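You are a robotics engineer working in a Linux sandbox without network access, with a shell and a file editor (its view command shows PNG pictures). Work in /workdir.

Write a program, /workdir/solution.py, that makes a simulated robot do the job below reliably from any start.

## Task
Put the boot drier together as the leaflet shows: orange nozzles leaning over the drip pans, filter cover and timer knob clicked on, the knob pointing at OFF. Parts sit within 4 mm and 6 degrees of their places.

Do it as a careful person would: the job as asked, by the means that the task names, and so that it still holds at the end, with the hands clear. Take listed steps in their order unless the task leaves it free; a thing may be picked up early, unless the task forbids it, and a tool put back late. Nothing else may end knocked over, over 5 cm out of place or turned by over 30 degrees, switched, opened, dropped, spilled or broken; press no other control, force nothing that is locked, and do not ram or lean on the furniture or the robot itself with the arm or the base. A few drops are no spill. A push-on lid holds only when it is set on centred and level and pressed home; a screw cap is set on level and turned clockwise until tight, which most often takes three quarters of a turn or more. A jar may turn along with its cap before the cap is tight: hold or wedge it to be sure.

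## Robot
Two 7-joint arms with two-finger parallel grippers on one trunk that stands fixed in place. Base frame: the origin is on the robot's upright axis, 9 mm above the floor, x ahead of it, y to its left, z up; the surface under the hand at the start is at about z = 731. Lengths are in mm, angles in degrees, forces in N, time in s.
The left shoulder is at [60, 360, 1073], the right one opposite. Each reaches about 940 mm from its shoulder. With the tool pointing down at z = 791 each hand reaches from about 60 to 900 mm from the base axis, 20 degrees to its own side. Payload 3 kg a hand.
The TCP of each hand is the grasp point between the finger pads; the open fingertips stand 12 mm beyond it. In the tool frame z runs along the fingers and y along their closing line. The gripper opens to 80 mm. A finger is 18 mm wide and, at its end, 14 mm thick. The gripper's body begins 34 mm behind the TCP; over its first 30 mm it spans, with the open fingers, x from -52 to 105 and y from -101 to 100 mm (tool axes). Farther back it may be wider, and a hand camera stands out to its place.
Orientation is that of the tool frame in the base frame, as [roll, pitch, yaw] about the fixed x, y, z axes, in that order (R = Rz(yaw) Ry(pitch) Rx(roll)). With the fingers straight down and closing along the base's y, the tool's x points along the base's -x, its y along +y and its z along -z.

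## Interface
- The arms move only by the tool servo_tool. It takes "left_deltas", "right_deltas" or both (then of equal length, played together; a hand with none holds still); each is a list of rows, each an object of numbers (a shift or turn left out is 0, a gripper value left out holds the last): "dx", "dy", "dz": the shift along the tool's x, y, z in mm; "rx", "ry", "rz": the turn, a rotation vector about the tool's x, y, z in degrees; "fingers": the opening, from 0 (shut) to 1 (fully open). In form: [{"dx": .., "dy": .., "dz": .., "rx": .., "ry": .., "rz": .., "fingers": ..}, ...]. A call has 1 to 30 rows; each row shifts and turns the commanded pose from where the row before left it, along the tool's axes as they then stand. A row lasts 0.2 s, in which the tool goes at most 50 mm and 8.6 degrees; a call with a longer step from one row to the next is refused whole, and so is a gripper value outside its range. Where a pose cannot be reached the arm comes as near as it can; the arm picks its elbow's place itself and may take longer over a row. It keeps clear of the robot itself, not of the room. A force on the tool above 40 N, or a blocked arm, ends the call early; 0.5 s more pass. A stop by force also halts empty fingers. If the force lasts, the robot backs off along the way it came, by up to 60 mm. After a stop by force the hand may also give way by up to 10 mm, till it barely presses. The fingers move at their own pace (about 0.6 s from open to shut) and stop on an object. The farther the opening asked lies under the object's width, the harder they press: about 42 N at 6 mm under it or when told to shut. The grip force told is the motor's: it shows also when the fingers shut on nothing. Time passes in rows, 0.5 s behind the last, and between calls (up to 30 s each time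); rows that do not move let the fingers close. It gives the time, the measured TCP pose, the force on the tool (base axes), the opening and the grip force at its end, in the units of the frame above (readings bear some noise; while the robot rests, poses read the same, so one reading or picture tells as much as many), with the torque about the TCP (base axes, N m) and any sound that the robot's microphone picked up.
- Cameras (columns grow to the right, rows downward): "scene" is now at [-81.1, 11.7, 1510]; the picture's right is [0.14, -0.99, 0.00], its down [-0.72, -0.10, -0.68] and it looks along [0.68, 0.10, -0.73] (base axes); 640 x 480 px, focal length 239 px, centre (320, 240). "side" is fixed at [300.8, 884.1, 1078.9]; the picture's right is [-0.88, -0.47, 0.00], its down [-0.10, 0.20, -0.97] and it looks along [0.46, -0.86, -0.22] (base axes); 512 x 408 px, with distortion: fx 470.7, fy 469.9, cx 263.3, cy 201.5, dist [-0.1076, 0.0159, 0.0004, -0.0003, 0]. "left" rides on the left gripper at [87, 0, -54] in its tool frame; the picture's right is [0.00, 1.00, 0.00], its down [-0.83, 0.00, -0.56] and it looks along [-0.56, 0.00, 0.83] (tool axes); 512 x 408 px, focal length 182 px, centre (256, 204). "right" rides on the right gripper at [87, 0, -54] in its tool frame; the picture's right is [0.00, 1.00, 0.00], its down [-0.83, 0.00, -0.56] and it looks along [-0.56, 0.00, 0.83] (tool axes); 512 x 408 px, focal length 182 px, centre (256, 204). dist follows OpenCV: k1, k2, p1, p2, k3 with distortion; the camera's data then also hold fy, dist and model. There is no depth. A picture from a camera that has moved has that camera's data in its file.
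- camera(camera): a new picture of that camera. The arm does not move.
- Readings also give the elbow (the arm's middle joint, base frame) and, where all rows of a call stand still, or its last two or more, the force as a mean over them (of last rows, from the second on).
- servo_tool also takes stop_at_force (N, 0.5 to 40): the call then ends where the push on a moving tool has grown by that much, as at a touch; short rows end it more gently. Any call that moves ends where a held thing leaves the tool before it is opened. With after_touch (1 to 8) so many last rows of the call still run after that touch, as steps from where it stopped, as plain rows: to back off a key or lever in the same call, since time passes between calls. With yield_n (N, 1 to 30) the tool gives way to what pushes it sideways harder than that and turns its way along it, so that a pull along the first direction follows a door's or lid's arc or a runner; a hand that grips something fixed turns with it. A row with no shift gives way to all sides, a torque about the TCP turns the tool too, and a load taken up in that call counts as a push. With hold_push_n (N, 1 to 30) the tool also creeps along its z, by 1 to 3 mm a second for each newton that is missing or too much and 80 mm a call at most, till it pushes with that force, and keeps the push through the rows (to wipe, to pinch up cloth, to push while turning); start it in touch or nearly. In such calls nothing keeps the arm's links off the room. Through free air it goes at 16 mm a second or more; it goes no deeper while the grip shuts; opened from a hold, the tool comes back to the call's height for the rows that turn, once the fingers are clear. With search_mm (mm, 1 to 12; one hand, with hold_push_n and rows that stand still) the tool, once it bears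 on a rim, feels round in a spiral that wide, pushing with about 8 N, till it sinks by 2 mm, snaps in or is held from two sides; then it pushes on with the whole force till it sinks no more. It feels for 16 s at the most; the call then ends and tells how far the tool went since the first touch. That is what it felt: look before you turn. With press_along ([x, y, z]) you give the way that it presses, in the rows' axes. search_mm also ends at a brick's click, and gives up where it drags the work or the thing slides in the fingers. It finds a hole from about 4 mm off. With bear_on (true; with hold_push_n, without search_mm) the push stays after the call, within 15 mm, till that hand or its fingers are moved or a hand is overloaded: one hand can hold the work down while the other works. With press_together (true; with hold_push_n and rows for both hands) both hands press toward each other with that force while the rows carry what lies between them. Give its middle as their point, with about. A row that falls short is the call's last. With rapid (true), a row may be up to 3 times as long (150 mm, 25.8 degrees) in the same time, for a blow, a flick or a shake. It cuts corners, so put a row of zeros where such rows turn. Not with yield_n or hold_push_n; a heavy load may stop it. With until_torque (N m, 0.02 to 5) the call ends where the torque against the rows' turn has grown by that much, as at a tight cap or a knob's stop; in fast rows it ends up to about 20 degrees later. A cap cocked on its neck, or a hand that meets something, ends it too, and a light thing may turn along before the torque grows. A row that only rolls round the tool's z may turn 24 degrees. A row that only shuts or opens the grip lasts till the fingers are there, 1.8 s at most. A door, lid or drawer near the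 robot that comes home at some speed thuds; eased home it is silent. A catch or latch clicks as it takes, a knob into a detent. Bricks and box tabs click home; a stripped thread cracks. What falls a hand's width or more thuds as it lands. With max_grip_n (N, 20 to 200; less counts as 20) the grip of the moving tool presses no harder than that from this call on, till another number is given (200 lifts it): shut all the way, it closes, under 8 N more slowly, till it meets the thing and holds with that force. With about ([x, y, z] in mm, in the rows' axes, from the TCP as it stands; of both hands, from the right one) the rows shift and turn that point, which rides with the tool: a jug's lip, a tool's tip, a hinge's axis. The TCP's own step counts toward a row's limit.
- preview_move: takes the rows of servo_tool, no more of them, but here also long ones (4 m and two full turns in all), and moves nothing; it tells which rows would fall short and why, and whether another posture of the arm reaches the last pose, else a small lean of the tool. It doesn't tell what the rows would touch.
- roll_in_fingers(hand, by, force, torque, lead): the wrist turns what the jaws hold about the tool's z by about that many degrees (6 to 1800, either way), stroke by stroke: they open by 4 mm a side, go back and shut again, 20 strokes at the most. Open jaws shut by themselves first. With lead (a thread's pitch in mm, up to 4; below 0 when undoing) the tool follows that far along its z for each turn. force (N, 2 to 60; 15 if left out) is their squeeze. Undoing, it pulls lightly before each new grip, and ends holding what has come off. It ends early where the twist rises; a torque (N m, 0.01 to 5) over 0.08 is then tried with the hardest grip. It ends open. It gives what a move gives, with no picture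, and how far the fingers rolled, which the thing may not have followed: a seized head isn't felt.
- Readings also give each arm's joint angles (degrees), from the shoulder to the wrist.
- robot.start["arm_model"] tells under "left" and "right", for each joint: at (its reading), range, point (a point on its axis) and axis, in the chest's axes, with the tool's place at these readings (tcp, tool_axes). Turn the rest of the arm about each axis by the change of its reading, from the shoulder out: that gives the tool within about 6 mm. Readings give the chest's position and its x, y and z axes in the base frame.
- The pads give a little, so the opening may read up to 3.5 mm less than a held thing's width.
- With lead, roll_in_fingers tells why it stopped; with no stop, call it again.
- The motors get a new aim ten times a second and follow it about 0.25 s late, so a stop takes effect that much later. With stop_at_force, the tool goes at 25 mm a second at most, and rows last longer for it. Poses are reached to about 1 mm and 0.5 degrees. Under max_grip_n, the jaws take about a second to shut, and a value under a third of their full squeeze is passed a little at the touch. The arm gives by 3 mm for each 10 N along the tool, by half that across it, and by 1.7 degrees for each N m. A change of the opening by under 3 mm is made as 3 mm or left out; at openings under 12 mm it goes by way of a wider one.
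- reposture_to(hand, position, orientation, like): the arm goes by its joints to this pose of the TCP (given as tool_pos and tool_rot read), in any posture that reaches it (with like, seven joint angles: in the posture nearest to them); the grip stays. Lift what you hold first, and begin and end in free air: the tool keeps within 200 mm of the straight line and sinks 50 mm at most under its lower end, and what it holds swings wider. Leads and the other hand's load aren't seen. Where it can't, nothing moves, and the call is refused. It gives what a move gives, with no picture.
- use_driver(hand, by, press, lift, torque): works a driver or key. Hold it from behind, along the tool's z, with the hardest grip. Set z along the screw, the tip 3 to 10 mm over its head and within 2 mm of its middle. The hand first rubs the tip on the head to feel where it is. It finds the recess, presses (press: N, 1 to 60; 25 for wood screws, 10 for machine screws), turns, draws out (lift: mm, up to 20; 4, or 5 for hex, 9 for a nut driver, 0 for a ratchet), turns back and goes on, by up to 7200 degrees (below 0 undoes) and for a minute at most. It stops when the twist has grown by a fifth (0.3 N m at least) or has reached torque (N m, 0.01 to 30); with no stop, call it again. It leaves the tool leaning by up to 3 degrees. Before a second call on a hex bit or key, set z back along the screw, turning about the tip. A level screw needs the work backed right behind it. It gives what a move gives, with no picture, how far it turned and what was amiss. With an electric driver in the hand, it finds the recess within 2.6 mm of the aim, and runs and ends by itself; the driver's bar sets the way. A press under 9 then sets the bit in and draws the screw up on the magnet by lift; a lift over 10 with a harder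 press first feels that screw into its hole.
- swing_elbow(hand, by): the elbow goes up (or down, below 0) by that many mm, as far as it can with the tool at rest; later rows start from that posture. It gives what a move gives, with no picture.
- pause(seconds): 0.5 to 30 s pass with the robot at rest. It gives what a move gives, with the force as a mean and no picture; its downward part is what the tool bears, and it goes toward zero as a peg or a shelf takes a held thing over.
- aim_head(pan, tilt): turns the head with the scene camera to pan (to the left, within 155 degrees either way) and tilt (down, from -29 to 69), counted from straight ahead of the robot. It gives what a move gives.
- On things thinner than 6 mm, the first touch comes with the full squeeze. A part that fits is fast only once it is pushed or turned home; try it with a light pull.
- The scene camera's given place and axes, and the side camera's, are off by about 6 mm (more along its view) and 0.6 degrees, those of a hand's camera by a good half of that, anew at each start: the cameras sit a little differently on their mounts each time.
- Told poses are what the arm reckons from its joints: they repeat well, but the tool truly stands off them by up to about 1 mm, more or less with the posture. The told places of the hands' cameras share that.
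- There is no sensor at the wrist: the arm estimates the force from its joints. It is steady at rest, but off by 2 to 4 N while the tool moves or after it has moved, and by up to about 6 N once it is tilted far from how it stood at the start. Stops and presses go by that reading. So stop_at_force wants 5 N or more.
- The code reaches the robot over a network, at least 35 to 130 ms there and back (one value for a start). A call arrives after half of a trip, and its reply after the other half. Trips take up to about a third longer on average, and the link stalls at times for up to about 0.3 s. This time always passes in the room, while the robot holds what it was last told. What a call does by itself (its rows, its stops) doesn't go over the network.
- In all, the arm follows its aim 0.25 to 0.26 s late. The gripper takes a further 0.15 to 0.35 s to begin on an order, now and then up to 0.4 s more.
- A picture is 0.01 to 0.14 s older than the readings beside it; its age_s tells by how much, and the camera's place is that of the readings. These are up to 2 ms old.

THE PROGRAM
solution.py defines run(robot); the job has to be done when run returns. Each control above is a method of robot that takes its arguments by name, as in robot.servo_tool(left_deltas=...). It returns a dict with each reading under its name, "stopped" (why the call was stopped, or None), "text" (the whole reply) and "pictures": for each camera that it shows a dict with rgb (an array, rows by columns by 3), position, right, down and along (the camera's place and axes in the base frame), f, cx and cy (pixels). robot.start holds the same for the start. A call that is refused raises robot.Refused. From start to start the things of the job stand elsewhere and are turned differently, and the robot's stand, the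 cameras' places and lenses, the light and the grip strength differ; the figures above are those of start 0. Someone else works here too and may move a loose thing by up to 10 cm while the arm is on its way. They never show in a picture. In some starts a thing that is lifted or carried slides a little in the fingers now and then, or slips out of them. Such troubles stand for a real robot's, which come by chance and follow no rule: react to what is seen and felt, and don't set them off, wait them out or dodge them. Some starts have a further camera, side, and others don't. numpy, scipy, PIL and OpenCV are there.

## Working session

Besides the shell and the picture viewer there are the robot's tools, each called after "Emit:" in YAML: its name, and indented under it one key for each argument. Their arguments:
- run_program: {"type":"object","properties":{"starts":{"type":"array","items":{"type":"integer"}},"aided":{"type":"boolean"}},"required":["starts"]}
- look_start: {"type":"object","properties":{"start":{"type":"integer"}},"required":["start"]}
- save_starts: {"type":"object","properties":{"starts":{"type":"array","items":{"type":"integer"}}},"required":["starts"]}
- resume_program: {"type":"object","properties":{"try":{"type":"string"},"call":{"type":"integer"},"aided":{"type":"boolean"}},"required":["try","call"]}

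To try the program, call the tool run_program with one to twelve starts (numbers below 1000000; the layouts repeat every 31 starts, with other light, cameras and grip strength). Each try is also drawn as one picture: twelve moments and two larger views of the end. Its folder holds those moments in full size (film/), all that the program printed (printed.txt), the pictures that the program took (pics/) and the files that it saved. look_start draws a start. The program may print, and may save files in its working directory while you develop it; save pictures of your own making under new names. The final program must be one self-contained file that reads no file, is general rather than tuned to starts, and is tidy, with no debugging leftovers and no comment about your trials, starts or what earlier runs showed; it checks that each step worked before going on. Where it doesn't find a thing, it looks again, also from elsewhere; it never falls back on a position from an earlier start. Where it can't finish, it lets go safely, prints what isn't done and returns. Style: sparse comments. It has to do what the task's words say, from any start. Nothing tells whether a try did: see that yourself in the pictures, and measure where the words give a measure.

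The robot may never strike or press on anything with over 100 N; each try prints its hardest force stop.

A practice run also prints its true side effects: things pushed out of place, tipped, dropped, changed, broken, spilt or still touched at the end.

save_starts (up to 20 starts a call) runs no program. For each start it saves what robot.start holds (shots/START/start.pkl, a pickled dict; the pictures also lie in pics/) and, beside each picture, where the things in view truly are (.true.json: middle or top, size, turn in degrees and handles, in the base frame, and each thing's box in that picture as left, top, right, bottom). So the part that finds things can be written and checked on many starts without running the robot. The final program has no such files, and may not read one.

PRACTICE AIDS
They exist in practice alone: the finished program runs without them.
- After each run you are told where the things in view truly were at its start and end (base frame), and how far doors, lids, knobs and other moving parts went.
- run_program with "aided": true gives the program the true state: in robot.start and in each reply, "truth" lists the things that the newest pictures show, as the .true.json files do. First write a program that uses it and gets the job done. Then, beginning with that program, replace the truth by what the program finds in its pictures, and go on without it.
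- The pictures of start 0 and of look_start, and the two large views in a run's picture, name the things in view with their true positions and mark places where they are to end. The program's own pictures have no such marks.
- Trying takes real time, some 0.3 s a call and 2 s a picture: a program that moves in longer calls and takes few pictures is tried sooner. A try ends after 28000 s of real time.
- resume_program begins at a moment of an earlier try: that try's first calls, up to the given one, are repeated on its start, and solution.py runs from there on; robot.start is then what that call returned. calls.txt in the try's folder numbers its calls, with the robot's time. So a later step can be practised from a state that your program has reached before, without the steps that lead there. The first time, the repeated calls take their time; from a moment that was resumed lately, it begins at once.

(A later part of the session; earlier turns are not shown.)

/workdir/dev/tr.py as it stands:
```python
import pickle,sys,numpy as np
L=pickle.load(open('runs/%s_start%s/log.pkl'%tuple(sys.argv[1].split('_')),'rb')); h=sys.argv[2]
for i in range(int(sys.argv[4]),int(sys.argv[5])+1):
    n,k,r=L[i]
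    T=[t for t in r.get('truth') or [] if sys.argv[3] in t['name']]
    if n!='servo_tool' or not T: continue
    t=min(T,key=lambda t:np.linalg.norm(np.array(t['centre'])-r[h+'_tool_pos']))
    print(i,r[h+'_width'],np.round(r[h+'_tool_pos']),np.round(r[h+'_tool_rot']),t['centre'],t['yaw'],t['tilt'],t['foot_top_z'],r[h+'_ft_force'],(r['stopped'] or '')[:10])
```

```bash
cd /workdir && cat src/50_bench.py src/45_kinds.py; cat dev/ev.py dev/ex.sh
```

```text
# ---------------------------------------------------------------- what stands on the table

TABLE_SPAN = (250, -650), (1050, 800)
FACES = unit(np.array([face for face in block((-1, 0, 1), (-1, 0, 1), (0, 1)) if face.any()]))


def distances(points, bodies, reach):
    """How far points are from the bodies and from all that lies under them, up to the reach."""
    out = np.zeros(len(points)) + reach
    for body in bodies:
        world = body.world
        corners = apply(world, body.shape.corners)
        near = np.flatnonzero(points[:, 2] - out < corners[:, 2].max())
        beside = np.maximum(corners.min(0)[:2] - points[near, :2], points[near, :2] - corners.max(0)[:2])
        near = near[np.maximum(*beside.T) < out[near]]
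        faces = apply(turn(heading(world[:3, abs(world[2, :3]).argmin()]) * Z), FACES)
        extent = faces @ points[near].T
        for solid in body.shape.solids if len(near) else []:
            limits = (apply(world, solid.outer.corners) @ faces.T).max(0)
            out[near] = np.minimum(out[near], (extent - limits[:, None]).max(0))
    return out


class Bench:
    """The table, the unit, the leaflet and the parts, as far as pictures have shown them."""

    def __init__(self, height):
        self.height, self.unit, self.leaflet, self.ground = height, None, None, None
        self.parts, self.seats, self.clicked, self.tried = [], [], set(), set()
        self.losses, self.clues, self.refusals, self.unit_lost = collections.defaultdict(list), [], [], False

    @property
    def bodies(self):
        return [body for body in (self.unit, self.leaflet) if body] + self.parts

    @property
    def loose(self):
        return [part for part in self.parts if part.parent is None]

    @property
    def empty(self):
        return [seat for seat in self.seats if all(part.seat is not seat for part in self.parts)]

    @property
    def missing(self):
        return [kind for kind in KINDS for _ in kind.seats[sum(p.kind is kind for p in self.parts):]]

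    @property
    def lacking(self):
        """The kind of thing for want of which the next step can't be done, if any."""
        return BASE if self.unit_lost else next((seat.kind for seat in self.empty[:1] if seat.kind in self.missing), None)

    @property
    def skyline(self):
        """How high things may stand by now, whether or not their places are known."""
        seats = [seat for seat in self.seats if seat in self.tried or seat not in self.empty]
        return max([self.height + 140] + [seat.world[2, 3] + seat.shape.high[2] for seat in seats])

    def stack(self, seat):
        """The seated parts on the same spot of the deck as a seat, from the bottom up."""
        parts = [part for part in self.parts if part.seat and norm((part.seat.frame - seat.frame)[:2, 3]) < 1]
        return sorted(parts, key=lambda part: self.seats.index(part.seat))

    def topmost(self, part):
        return self.stack(part.seat)[-1] if part.seat else part

    def aim(self, target):
        """Where a part has to go; a seat on a duct goes by how that duct stands."""
        if target in self.seats and target.kind.base and self.stack(target):
            duct = self.stack(target)[0]
            return duct.world @ inv(duct.seat.frame) @ target.frame
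        return target.world

    def lose(self, thing):
        self.parts = [part for part in self.parts if part is not thing]
        self.unit_lost |= thing is self.unit
        self.clues.append(thing.centre)
        self.losses[thing.kind].append(Part(thing.kind, thing.world))

    def refused_at(self, seat):
        """Where a part doesn't go in, the unit needs a new look; if that happens again, the part under it a new try."""
        self.clues.append(seat.centre)
        self.refusals.append(seat)
        for part in self.stack(seat) if self.refusals.count(seat) % 2 == 0 else []:
            part.loosen()

    def confirms(self, thing, share):
        """Whether this share of its contour shows a thing to be there; less will do after false alarms."""
        alarms = sum(1 if norm(lost.centre - thing.centre) < 5 else 0.2 for lost in self.losses[thing.kind])
        return share > (0.6 if thing in self.loose else 0.45) * 0.75 ** alarms

    def fast(self, part):
        return part.seat and self.topmost(part).kind in self.clicked

    def on_spindle(self, part):
        return part.shape is KNOB and part.kind in self.clicked and \
            part.kind.miss(part.world, self.unit.frame @ part.kind.seats[0])[0] < 6

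    def seat_of(self, part):
        """The empty seat in which a part sits, having clicked there if it has to."""
        kind = part.kind
        for seat in self.empty:
            if seat.kind is kind and kind.clicks == (kind in self.clicked):
                away, turned = kind.miss(part.world, seat.world)
                centred = away < 6 if kind.clicks else away < 4 and kind.miss(part.world, self.aim(seat))[0] < 3
                if centred and turned < {KNOB: 2.8, COVER: 10}.get(part.shape, 4.5):
                    return seat
        return None

    def settle(self, part):
        part.seat = self.seat_of(part)
        if part.seat:
            part.attach(self.unit)
            part.frame = max(part.frame @ part.kind.likenesses, key=np.trace)
        return part.seat

    def floor(self, views):
        return Volume(views, (200, -800, self.height + 10), (1300, 950, self.height + 11), 4)

    def survey(self, views):
        mounts = list({view.mount: 0 for view in views})
        for mount in mounts:
            find_fingers([view for view in views if view.mount is mount])
        floor = self.floor(views)
        self.unit = self.best_fit(views, Part(BASE, shift(-10 * Z) @ floor.footprint(UNIT)), (0, 180),
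                                  (FREE, FREE, 15, 0.1, 0.1, FREE), (8, 5, 3, 2))[1]
        self.seats = [seat for kind in KINDS for seat in
                      sorted((Part(kind, frame, self.unit) for frame in kind.seats), key=lambda seat: -seat.centre[0])]
        self.height = self.unit.frame[2, 3]
        floor.clear([self.unit])
        self.leaflet = Body(LEAFLET, floor.footprint(LEAFLET))
        self.leaflet.frame[2, 3] = self.height
        fit(views, [self.leaflet], [Unknown(self.leaflet, ON_TABLE)], self.bodies, (6, 3))
        self.ground = floor.table_top()
        for _ in range(2):
            self.seek(views, *TABLE_SPAN)
            things = [self.unit] + self.parts
            unknowns = [Unknown(mount, (2, 2, 2, 0.4, 0.4, 0.4)) for mount in mounts]
            unknowns += [Unknown(thing, (FREE, FREE, 3, 0.05, 0.05, FREE)) for thing in things]
            fit(views, things, unknowns, self.bodies, (3, 2))
            self.height = np.median([thing.frame[2, 3] for thing in things])
            for thing in things:
                thing.frame[2, 3] = self.height

    def leeway(self, thing, unsure):
        if thing is self.unit:
            return Unknown(thing, np.multiply((1, 1, 0.001, 0.001, 0.001, 0.5), 10 if unsure else 1))
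        if thing.parent and not thing.seat:
            return Unknown(thing, (1, 0.3, 0.08, 0.15, 0.04, 0.3), (0, 0, 0))
        spread = ((2, 2, 1, 1.5, 1.5, 3) if unsure else (0.5, 0.5, 0.1, 0.2, 0.2, 1) if thing.seat
                  else (1.5, 1.5, 0.05, 0.1, 0.1, 3) if thing.upright else (1.5, 1.5, 0.2, 0.5, 0.5, 3))
        return Unknown(thing, spread, apply(thing.frame, thing.shape.centre))

    def update(self, views, unsure=()):
        """Refits the things that the pictures show well, and the pictures' own places.
        Gives the share of each such thing's contour that was found."""
        def shown(thing):
            near = [view for view in views if norm(thing.centre - view.camera[:3, 3]) < 330 + thing.shape.radius]
            length = sum(Trace(view, thing, self.bodies, 1).length.sum() for view in near)
            return length > (450 if thing is self.unit else 40)

        things = list(filter(shown, [self.unit] + self.parts))
        shares = self.refine(views, things, unsure)
        if shares.get(self.unit, 1) < 0.6 and self.find_unit(views, [self.unit.frame], shares[self.unit]):
            return self.refine(views, things, unsure)
        return shares

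    def refine(self, views, things, unsure):
        unknowns = [self.leeway(thing, thing in unsure) for thing in things]
        traces = fit(views, things, unknowns + [Unknown(view, (1.5, 1.5, 1.5, 0.2, 0.2, 0.2)) for view in views],
                     self.bodies, (5, 3, 2, 1.5))
        shares = {thing: support(traces, thing)[0] for thing in things}
        for unknown in unknowns:
            if shares[unknown.thing] < 0.45:
                unknown.thing.frame = unknown.start
        return shares

    def refit_slid(self, views, part, before, likeness):
        """Fits a held part afresh in case it has slid in the fingers; gives the best share of contour found."""
        found = []
        for part.frame in (part.frame, before):
            share, usual = support(fit(views, [part], [self.leeway(part, False)], self.bodies, (2, 1.5)), part)
            found.append((share, part.frame))
        share, frame = max(found, key=first)
        found.append((max(share, likeness + 0.1) + 0.04, frame))
        starts = block(range(-14, 15, 7), range(-24, 25, 12), range(-6, 19, 6))
        for count, start in enumerate(sorted(starts, key=lambda start: norm(start * (1, 0.6, 0.8)))):
            if count > 8 and max(found, key=first)[0] > 0.7:
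                break
            part.frame = shift(start * (1, 0, 1)) @ turn(start * Y) @ before
            unknown = Unknown(part, (1.5, 0.3, 3, 0.3, 0.7, 0.5), (0, 0, 0))
            share, length = support(fit(views, [part], [unknown], self.bodies, (7, 4, 2, 1.5)), part)
            slid = part.frame @ inv(before)
            unlikely = norm(turn_of(slid)) / 100 + norm(slid[:3, 3]) / 200 + views[-1].share_of_table(part)
            found.append((share * min(1.1 * length / max(usual, 1), 1) - unlikely, part.frame))
        share, part.frame = max(found, key=first)
        return share

    def find_unit(self, views, frames, share):
        """Fits the unit afresh round some poses; True if that shows clearly more than this share of its contour."""
        found = [(max(share + 0.25, 0.5), self.unit.frame)]
        for frame, by in itertools.product(frames, block((-12, 0, 12), (-12, 0, 12), [0])):
            self.unit.frame = shift(by + (found[0][1] - frame)[2, 3] * Z) @ frame
            share = self.best_fit(views, self.unit, (0,), (FREE, FREE, 0.01, 0.01, 0.01, FREE), (12, 8, 5, 3, 2))[0]
            found.append((share, self.unit.frame))
        self.unit.frame = max(found, key=first)[1]
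        return self.unit.frame is not found[0][1]

    def best_fit(self, views, body, spins, spread=ON_TABLE, reaches=(4, 2)):
        """Fits the body from each of the spins; gives the best share of contour found, and the body so posed."""
        start, centre, found = body.frame, body.centre, []
        for spin in spins:
            body.frame = turn(spin * Z, centre) @ start
            traces = fit(views, [body], [Unknown(body, spread, centre)], list({*self.bodies, body}), reaches)
            found.append((support(traces, body)[0], body.frame))
        share, body.frame = max(found, key=first)
        return share, body

    def review(self, views, low, high):
        """Checks the things against new pictures of a stretch of the table, and looks there for those that are gone."""
        shares = self.update(views)
        if shares.get(self.unit, 1) < 0.6:
            frame = self.floor(views).footprint(UNIT)
            if self.find_unit(views, [frame, frame @ turn(180 * Z)], shares[self.unit]):
                shares = self.update(views)
        self.unit_lost = not self.confirms(self.unit, shares.get(self.unit, 1))
        found = []
        for seated in (False, True):
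            for part in self.parts:
                if bool(part.seat) == seated and not (self.confirms(part, shares.get(part, 1)) or self.fast(part)):
                    self.lose(part)
            while new := self.seek(views, low, high, fallen=True):
                found += new
            if self.missing or self.unit_lost:
                break  # seated parts may be hidden by what is missing
            shares = self.update(views) if found else shares
        return found

    def guesses(self, views, volume, kind, fallen):
        """Fits of a kind of part to the likeliest places, each with the share of its contour that was found."""
        stances = [shift(self.height * Z) @ stance for stance in kind.stances[:None if fallen else 1]]
        for frame in volume.proposals(kind.shape, stances, 6)[:8]:
            part = Part(kind, frame)
            yield self.best_fit(views, part, *((kind.doubts, ON_TABLE) if part.upright else ((0,), LYING)))
        for frame in volume.tumbled(kind.shape, 20) if fallen else []:
            share, part = self.best_fit(views, Part(kind, frame), (0,), [FREE] * 6, (8, 5, 3, 2))
            yield 0.85 * share, part
        for seat in self.empty if fallen else []:
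            if seat.kind is kind and any(norm((lost.centre - seat.centre)[:2]) < 40 for lost in self.losses[kind]):
                share, part = self.best_fit(views, Part(kind, seat.world), (0,), (0.5, 0.5, 0.5, 0.5, 0.5, 1))
                coloured = np.concatenate([view.shows_colour_of(part, self.bodies) for view in views])
                if coloured.sum() > 0.7 * len(coloured):
                    yield share, part

    def choose_top(self, part):
        """Of a part's two like ends, takes that for its top which is up or, if it fell over, points away from there."""
        top = 3 * Z
        for lost in self.losses[part.kind][-1:]:
            top = top + 2 * lost.frame[:3, 2] + lost.frame[2, 2] * unit((part.centre - lost.centre) * (1, 1, 0))
        part.frame = max(part.frame @ part.kind.likenesses[::len(part.kind.twins)], key=lambda frame: frame[:3, 2] @ top)

    def seek(self, views, low, high, fallen=False):
        """Looks for the missing parts in a stretch of the table; gives those found."""
        if not self.missing:
            return []
        volume = Volume(views, (*low, self.height + 2), (*high, self.height + (190 if fallen else 105)), 4, self.bodies)
        volume.clear(self.bodies)
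        guesses, known = [], len(self.parts)
        for kind in dict.fromkeys(self.missing):
            judge = volume.judge(kind.shape)
            for share, part in self.guesses(views, volume, kind, fallen):
                sits = self.seat_of(part) and self.confirms(part, share - 0.1)
                guesses.append((share * (1 if sits else judge(part.frame[None])[0]), part))
        for merit, part in sorted(guesses, key=first, reverse=True):
            inside = distances(apply(part.frame, part.shape.skin[0]), self.parts[known:], 1) < 0
            if merit > 0.3 and part.kind in self.missing and inside.mean() < 0.15:
                self.parts.append(part)
                self.choose_top(part)
                part.right_way_up = 5 * part.world[2, 2] if fallen else np.inf
                read_marks(views, part, self.bodies)
                self.settle(part)
        return self.parts[known:]


# ---------------------------------------------------------------- the leaflet's steps

Faces = collections.namedtuple("Faces", "spin width middle half dislike slide tip", defaults=(0, 0, 0))


def across(width, depth, low, high, dislike=0, spins=2):
    """The pairs of upright faces of a box, between two heights."""
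    sizes = [(depth, width), (width, depth)] * 2
    return [Faces(90 * i, gap, (0, 0, (low + high) / 2), (length / 2, (high - low) / 2), dislike)
            for i, (gap, length) in enumerate(sizes[:spins])]


def ends(width, depth, height):
    """The top and bottom of a box."""
    return [Faces(spin, height, (0, 0, height / 2), (width / 2, depth / 2), 3, tip=90) for spin in (0, 180)]


def all_faces(width, depth, height):
    return across(width, depth, 0, height) + ends(width, depth, height)


class Kind:
    """A sort of part: its seats and how deep it goes in there, the faces to hold it by, and those it may lie on.
    Twins are the spins that leave it the same; likenesses also turn it end over end if its ends are alike.
    Doubts are the spins that pictures may mistake for each other."""

    def __init__(self, name, shape, places, depth, faces, sides, spins=2, flips=1, doubts=(0,), clicks=False,
                 base=None, bed=0, pattern=0):
        self.name, self.shape, self.depth, self.doubts, self.clicks, self.base = name, shape, depth, doubts, clicks, base
        self.seats = [shift((*at, DECK + (base.high[2] - depth if base else bed))) for at in places]
        self.twins = np.array([turn(360 / spins * i * Z) for i in range(spins)])
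        self.likenesses = np.vstack([self.twins @ turn(180 * i * X, shape.centre) for i in range(flips)])
        self.stances = [self.resting_on(unit(np.array(down, float))) for down in (-Z, *sides)]
        self.flat, self.pattern = shape.high[2] < 30, pattern
        holds = [(flip @ grasp, *rest) for pair in faces for grasp, *rest in self.holds(pair)
                 for flip in self.likenesses[::spins]]
        self.grasps, self.widths, self.slides, self.dislikes = map(np.array, zip(*holds))

    def resting_on(self, down):
        frame = turn(unit(np.cross(down, -Z) + 1e-6 * X) * angle(down, -Z))
        return shift(-apply(frame, self.shape.centre) * (1, 1, 0) - apply(frame, self.shape.corners).min(0) * Z) @ frame

    def holds(self, faces):
        for pitch in range(-105, 106, 15) if self.shape in (GLOVE_DUCT, BOOT_DUCT, UNIT) else range(-180, 180, 15):
            outward = abs(np.array([np.sin(np.radians(pitch)), np.cos(np.radians(pitch))]))
            border = 1 / max(outward / faces.half)
            grasp = turn(faces.tip * X, faces.middle) @ pointing(faces.middle, faces.spin, pitch)
            for beyond in (5.5, *range(3, -int(min(border + 4, 16)), -3)):
                shallow = (beyond + 9) ** 2 / 30 + (0 if self.flat else 2 * max(beyond + 3, 0))
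                yield grasp @ shift(-(border + beyond) * Z), faces.width, faces.slide, faces.dislike + shallow

    def miss(self, frame, seat):
        """How far a pose is from a seat: in mm at its middle, and in degrees."""
        offset = inv(seat) @ frame
        turned = norm(Rotation.from_matrix((offset @ self.likenesses)[:, :3, :3]).as_rotvec(degrees=True)).min()
        if self.shape is CEDAR:
            turned = np.degrees(np.arccos(min(abs(offset[2, 2]), 1)))
        return norm(apply(offset, self.shape.centre) - self.shape.centre), turned


KINDS = [
    Kind("air filter", FILTER, [FILTER_BED], 8, all_faces(50, 30, 22), (X, Y, Z), bed=2, pattern=22),
    Kind("filter cover", COVER, [FILTER_BED], 22, across(64, 44, 18, 28) + across(64, 44, 0, 22, 8) + ends(64, 44, 28),
         (X, Y, Z), clicks=True, pattern=38),
    Kind("timer knob", KNOB, [SPINDLE], 10,
         [Faces(spin, 30, (0, 0, 10), (14, 10), abs(spin % 180 - 90) / 25) for spin in range(0, 360, 15)]
         + ends(24, 24, 20), (X, Z), spins=1, clicks=True, pattern=45),
    Kind("cedar block", CEDAR, [CEDAR_CUP], 10, [Faces(0, 26, (0, 0, 13), (12, 13))] + ends(21, 21, 26)[:1], (X,),
         spins=24, flips=2),
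    Kind("drip pan", PAN, PAN_BEDS, 5, all_faces(54, 64, 18), (X, Y, Z), doubts=(0, 90), pattern=18),
    Kind("glove duct", GLOVE_DUCT, GLOVE_PORTS, 16, across(30, 26, 29, 55) + ends(30, 26, 55)[:1], (X, Y), flips=2,
         doubts=(0, 45, 90, 135)),
    Kind("glove paddle", PADDLE, GLOVE_PORTS, 16,
         [Faces(0, 16.6, (0, 0, 70), (20, 16)), Faces(90, 48, (0, 0, 66), (8, 12), 1), Faces(90, 30, (0, 0, 17), (13, 5), 6)],
         ((0, 1, 0.07), (0.96, 0, -0.27), (1, 0, 0.06)), base=GLOVE_DUCT),
    Kind("boot duct", BOOT_DUCT, BOOT_PORTS, 18, across(34, 44, 65, 95) + across(34, 44, 37, 58, 3), (X, Y), flips=2,
         doubts=(0, 45, 90, 135)),
    Kind("boot nozzle", NOZZLE, BOOT_PORTS, 18,
         [Faces(spin, 31, (0, -22, 67), (13, 13)) for spin in (90, 270)]
         + [Faces(spin, 34, (0, 0, 32), (22, 12), 3) for spin in (90, 270)]
         + [Faces(spin, 44, (0, 0, 28), (17, 11), 6, 40) for spin in (0, 180)],
         ((1, 0, 0.04), (-1, 0, 0.04), (0, -0.94, -0.33), (0, 0.73, 0.69)), spins=1, doubts=(0, -20, 20), base=BOOT_DUCT)]
BASE = Kind("drier unit", UNIT, [], 0, [faces._replace(middle=(*port, DECK + 7.5)) for port in GLOVE_PORTS
                                        for faces in across(23.7, 19.7, 0, 15, spins=4)], (), spins=1)


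class Part(Body):
    def __init__(self, kind, frame, parent=None):
        super().__init__(kind.shape, frame, parent)
        self.kind, self.seat, self.right_way_up = kind, None, 0

    def loosen(self):
        self.attach(None)
        self.seat = None

    @property
    def upright(self):
        return (self.world @ self.kind.likenesses)[:, 2, 2].max() > 0.99


import pickle,sys,glob,numpy as np,re
SE={'air filter':([(-30,-42)],2,180),'filter cover':([(-30,-42)],0,180),'timer knob':([(40,-46)],0,360),'cedar block':([(0,8)],0,1),'drip pan':([(-105,-38),(105,-38)],0,180),'glove duct':([(-38,54),(38,54)],0,180),'glove paddle':([(-38,54),(38,54)],39,180),'boot duct':([(-110,48),(110,48)],0,180),'boot nozzle':([(-110,35),(110,35)],77,360)}
for d in sorted(sum((glob.glob(f'runs/{a}*') for a in sys.argv[1:]),[])):
    L=pickle.load(open(d+'/log.pkl','rb')); txt=open(d+'/log.txt').read()
    T=max([r.get('truth') or [] for n,k,r in L if n=='camera'][-4:][::-1],key=len)
    out=[]
    U=[t for t in T if t['name']=='drier unit']
    for t in T if U else []:
        if t['name'] in SE:
            u=U[0]; a=np.radians(u['yaw']); R=np.array([[np.cos(a),np.sin(a)],[-np.sin(a),np.cos(a)]]); p=R@(np.array(t['centre'][:2])-u['centre'][:2]); S,z,m=SE[t['name']]
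            e=min(np.linalg.norm(p-s) for s in S); dz=t['foot_top_z'][0]-u['foot_top_z'][0]-52.3-z; dy=(t['yaw']-u['yaw']+m/2)%m-m/2
            if e>2.5 or abs(dz)>2.5 or abs(dy)>2.5 or min(t['tilt'],180-t['tilt'])>2 or t['tilt']>90 or t['name']=='timer knob': out.append('%s %.1f z%.1f y%d t%d'%(t['name'],e,dz,dy,t['tilt']))
    print(d[5:],len(L),'calls',L[-1][2].get('clock'),'s',txt.count('CARRY'),'carries',txt.count('SLID'),'slid?',len(T),out[:3])
    P=re.findall(r'(\d+) PRINT (.*)',txt)
    for n,p in P[:8]+P[8:][-1:]: print('     ',n,p[:150])
    if 'Traceback' in txt: print(txt[-400:])
#!/bin/bash
r=${1%_*}; s=${1#*_}; awk -v a=$2 -v b=$3 '$1>=a && $1<=b' /workdir/runs/${r}_start$s/log.txt | cut -c1-${4:-170}; echo
```

```bash
cd /workdir && dev/ex.sh 036_372 50 115 170
```

```text
52    see [-0.5 -1.8 -0.8] U60 pa95 gp88 bd98 co89 bd97 fi87 ce68 no65
52    settle fi 2.5 0.4 True
52 CARRY filter cover left cost 19 w 64 76.0 at [563.  23. 759.] lean 0 0 seat [ 0.  0. 22.]
57    see [ 0.3  0.1 -0.7] U96 pa94 gd94 gp90 gd80 co89 kn84 ce86
59    grip 0.0 25.9 [ 0.6 -1.3  0. ]
61 PRINT no proper hold on the filter cover
75    see [-0.9 -0.3 -1.7] U79 pa84 gd84 gp96 gp96 bd92 fi55 kn78 ce80
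75    WAYUP co True 1.0 -5 97 [0]
75    FOUND [('co', [508.0, 59.0, 758.0], [-0.0, 0.0, 1.0], (4, 0))] missing [] 2.6s
75    FOUND [] missing [] 0.0s
75    see [-0.   0.4 -0.2] U78 pa86 gd86 gp96 gp96 bd92 fi56 kn78 ce80 co95
75    FOUND [] missing [] 0.0s
75    see [-0.  0. -0.] U78 pa86 gd86 gp96 gp96 bd92 fi57 kn78 ce80 co95
75 CARRY filter cover left cost 21 w 44 56.0 at [508.  59. 758.] lean 0 0 seat [-0.  0. 25.]
78    see [-0.7 -0.1 -2.3] pa97 gd76 gp93 gd98 bd98 ce80 co89
78    WAYUP co False 1.0 97 144 [0]
80    grip 43.3 33.2 [-0.2  0.1  1.6]
83    see [-0.2  0.5  0.8] pa97 gd72 bd96 kn95 ce82 co80 ('held', [0.3, -0.1, 0.1], [0.1, 0.0, 0.0])
87    see [-0.5  0.3 -1.2] U92 gd87 gp95 co78 ('held', [-0.0, 0.0, 0.0], [-0.0, 0.0, -0.1])
90    see [-0.6  0.  -1.6] U91 gd90 gp97 co76 ('held', [0.0, -0.0, 0.0], [0.0, -0.0, 0.1])
91    push 1.9 -> 1.9 True [0.1 0.1 1.1]
92    settle co 0.0 0.0 False
95    see [-0.3  0.2 -1.3] U91 gd88 gp94 co52
95    WAYUP co False 0.99 144 188 [0]
97    see [-0.3  0.2 -1.3] U91 gd88 gp94 co51
97    WAYUP co False 0.99 188 232 [0]
97 PRINT the filter cover doesn't sit as it should
110    see [-0.7 -1.  -1.4] U71 pa94 pa83 gd87 gp95 bd96 bd87 fi9 kn85 no84
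110    FOUND [] missing ['co'] 3.8s
```

```bash
cd /workdir && export OMP_NUM_THREADS=1; python dev/tr.py 036_372 left 'filter cover' 86 112 2>&1 | cut -c1-200 | head -30; python dev/tr.py 036_372 left 'air filter' 48 112 2>&1 | cut -c1-200 | head -30; python dev/pv.py 036_372 95:cover; cat dev/pv.py | head -40
```

```text
88 43.3 [661. 155. 855.] [-180.    0.   88.] [661.0, 155.0, 845.0] -91.0 1 [831.0, 859.0] [0.3, 0.0, 0.3] 
91 43.3 [660. 155. 826.] [180.   0.  88.] [661.0, 155.0, 816.0] -91.0 0 [802.0, 830.0] [0.1, 0.1, 1.1] stopped in
92 56.3 [660. 155. 826.] [180.   0.  88.] [660.0, 155.0, 816.0] -92.0 0 [802.0, 830.0] [0.4, -0.3, 0.3] 
93 56.3 [660. 155. 876.] [180.   0.  88.] [660.0, 155.0, 816.0] -92.0 0 [802.0, 830.0] [-0.6, -1.9, -1.7] 
98 56.3 [661. 155. 927.] [180.   0.  88.] [660.0, 155.0, 816.0] -92.0 0 [802.0, 830.0] [-0.4, -2.9, -1.0] 
99 80.0 [637. 157. 928.] [ 180.  -10. -180.] [660.0, 155.0, 816.0] -92.0 0 [802.0, 830.0] [0.3, -1.3, -0.8] 
102 80.0 [712. 155. 926.] [180.   0.  -0.] [660.0, 155.0, 816.0] -92.0 0 [802.0, 830.0] [-0.1, 0.4, -0.5] 
105 80.0 [660. 294. 926.] [180.  20.  90.] [660.0, 155.0, 816.0] -92.0 0 [802.0, 830.0] [-0.6, -0.8, 2.4] 
108 80.0 [616.  80. 925.] [-180.   10. -120.] [660.0, 155.0, 816.0] -92.0 0 [802.0, 830.0] [-1.9, -0.4, -0.1] 
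111 80.0 [ 615.   80. 1053.] [ 180.   10. -120.] [660.0, 155.0, 816.0] -92.0 0 [802.0, 830.0] [-0.6, 0.6, -0.9] 
112 80.0 [ 582.  399. 1055.] [180. -20. 160.] [660.0, 155.0, 816.0] -92.0 0 [802.0, 830.0] [0.7, 0.0, 0.8] 
48 49.1 [660. 156. 826.] [180.   2. 179.] [660.0, 155.0, 812.0] -91.0 2 [801.0, 824.0] [-1.0, -1.1, 1.8] stopped in
49 62.2 [660. 156. 826.] [180.   2. 179.] [660.0, 155.0, 812.0] -91.0 2 [801.0, 824.0] [-1.2, -1.1, 0.9] 
50 62.2 [660. 156. 876.] [180.   2. 179.] [660.0, 155.0, 812.0] -91.0 2 [801.0, 824.0] [-0.1, -1.4, -0.3] 
53 62.2 [659. 156. 916.] [180.   2. 179.] [660.0, 155.0, 812.0] -91.0 2 [801.0, 824.0] [-0.9, -1.0, 0.6] 
54 76.0 [562.  24. 858.] [180.   0.  -8.] [660.0, 155.0, 812.0] -91.0 2 [801.0, 824.0] [1.4, 0.0, 0.9] 
55 76.0 [562.  24. 820.] [180.   0.  -8.] [660.0, 155.0, 812.0] -91.0 2 [801.0, 824.0] [0.4, -1.1, 0.8] 
58 76.0 [563.  24. 768.] [180.   0.  -8.] [660.0, 155.0, 812.0] -91.0 2 [801.0, 824.0] [0.6, -1.3, 0.2] 
59 0.0 [563.  24. 768.] [180.   0.  -8.] [660.0, 155.0, 812.0] -91.0 2 [801.0, 824.0] [0.6, -1.3, 0.0] 
60 76.2 [563.  24. 768.] [180.   0.  -8.] [660.0, 155.0, 812.0] -91.0 2 [801.0, 824.0] [0.6, -1.2, 0.0] 
61 76.2 [563.  24. 819.] [180.  -0.  -8.] [660.0, 155.0, 812.0] -91.0 2 [801.0, 824.0] [-0.2, -1.3, -1.8] 
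62 76.2 [563.  24. 926.] [180.   0.  -8.] [660.0, 155.0, 812.0] -91.0 2 [801.0, 824.0] [0.6, -0.2, -1.0] 
63 80.0 [564.  44. 927.] [180. -10.  90.] [660.0, 155.0, 812.0] -91.0 2 [801.0, 824.0] [-0.9, -1.1, 0.0] 
66 80.0 [526. -13. 926.] [ 180.   -0. -135.] [660.0, 155.0, 812.0] -91.0 2 [801.0, 824.0] [-0.4, 0.6, 2.0] 
69 80.0 [626. -22. 926.] [-175.    7.    0.] [660.0, 155.0, 812.0] -91.0 2 [801.0, 824.0] [0.2, -1.7, 0.3] 
70 80.0 [639. -23. 926.] [-180.   10.  -30.] [660.0, 155.0, 812.0] -91.0 2 [801.0, 824.0] [-1.7, -3.1, 0.3] 
73 80.0 [683.  91. 926.] [180.  20.  30.] [660.0, 155.0, 812.0] -91.0 2 [801.0, 824.0] [-0.8, -0.2, 0.6] 
76 56.1 [508.  62. 819.] [180.   0.  86.] [660.0, 155.0, 812.0] -91.0 2 [801.0, 824.0] [0.0, 0.4, 0.1] 
79 56.1 [508.  59. 772.] [180.  -0.  86.] [660.0, 155.0, 812.0] -91.0 2 [801.0, 824.0] [-0.2, 0.0, 1.7] 
80 43.3 [508.  59. 772.] [180.  -0.  86.] [660.0, 155.0, 812.0] -91.0 2 [801.0, 824.0] [-0.2, 0.1, 1.6] 
81 43.3 [508.  60. 797.] [180.  -0.  86.] [660.0, 155.0, 812.0] -91.0 2 [801.0, 824.0] [0.3, -0.5, 0.5] 
84 43.3 [508.  60. 885.] [180.  -0.  86.] [660.0, 155.0, 812.0] -91.0 2 [801.0, 824.0] [1.4, 0.7, 0.1] 
85 43.3 [660. 155. 883.] [-180.    0.   89.] [660.0, 155.0, 812.0] -91.0 2 [801.0, 824.0] [0.3, -0.5, -0.9] 
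88 43.3 [661. 155. 855.] [-180.    0.   88.] [660.0, 155.0, 812.0] -91.0 2 [801.0, 824.0] [0.3, 0.0, 0.3] 
91 43.3 [660. 155. 826.] [180.   0.  88.] [660.0, 155.0, 812.0] -91.0 2 [801.0, 824.0] [0.1, 0.1, 1.1] stopped in
92 56.3 [660. 155. 826.] [180.   0.  88.] [660.0, 155.0, 812.0] -91.0 2 [801.0, 824.0] [0.4, -0.3, 0.3] 
93 56.3 [660. 155. 876.] [180.   0.  88.] [660.0, 155.0, 812.0] -91.0 2 [801.0, 824.0] [-0.6, -1.9, -1.7] 
98 56.3 [661. 155. 927.] [180.   0.  88.] [660.0, 155.0, 812.0] -91.0 2 [801.0, 824.0] [-0.4, -2.9, -1.0] 
99 80.0 [637. 157. 928.] [ 180.  -10. -180.] [660.0, 155.0, 812.0] -91.0 2 [801.0, 824.0] [0.3, -1.3, -0.8] 
102 80.0 [712. 155. 926.] [180.   0.  -0.] [660.0, 155.0, 812.0] -91.0 2 [801.0, 824.0] [-0.1, 0.4, -0.5] 
105 80.0 [660. 294. 926.] [180.  20.  90.] [660.0, 155.0, 812.0] -91.0 2 [801.0, 824.0] [-0.6, -0.8, 2.4] 
from d import *
ims=[]
for a in sys.argv[1:]:
    if ':' not in a: R=Run(a); continue
    c,name=a.split(':'); v=R.post(int(c)); ims.append(crop(v,R.part(name,v),R.B.bodies))
cv2.imwrite('pics/k.png',tile(ims,min(4,len(ims))))
```

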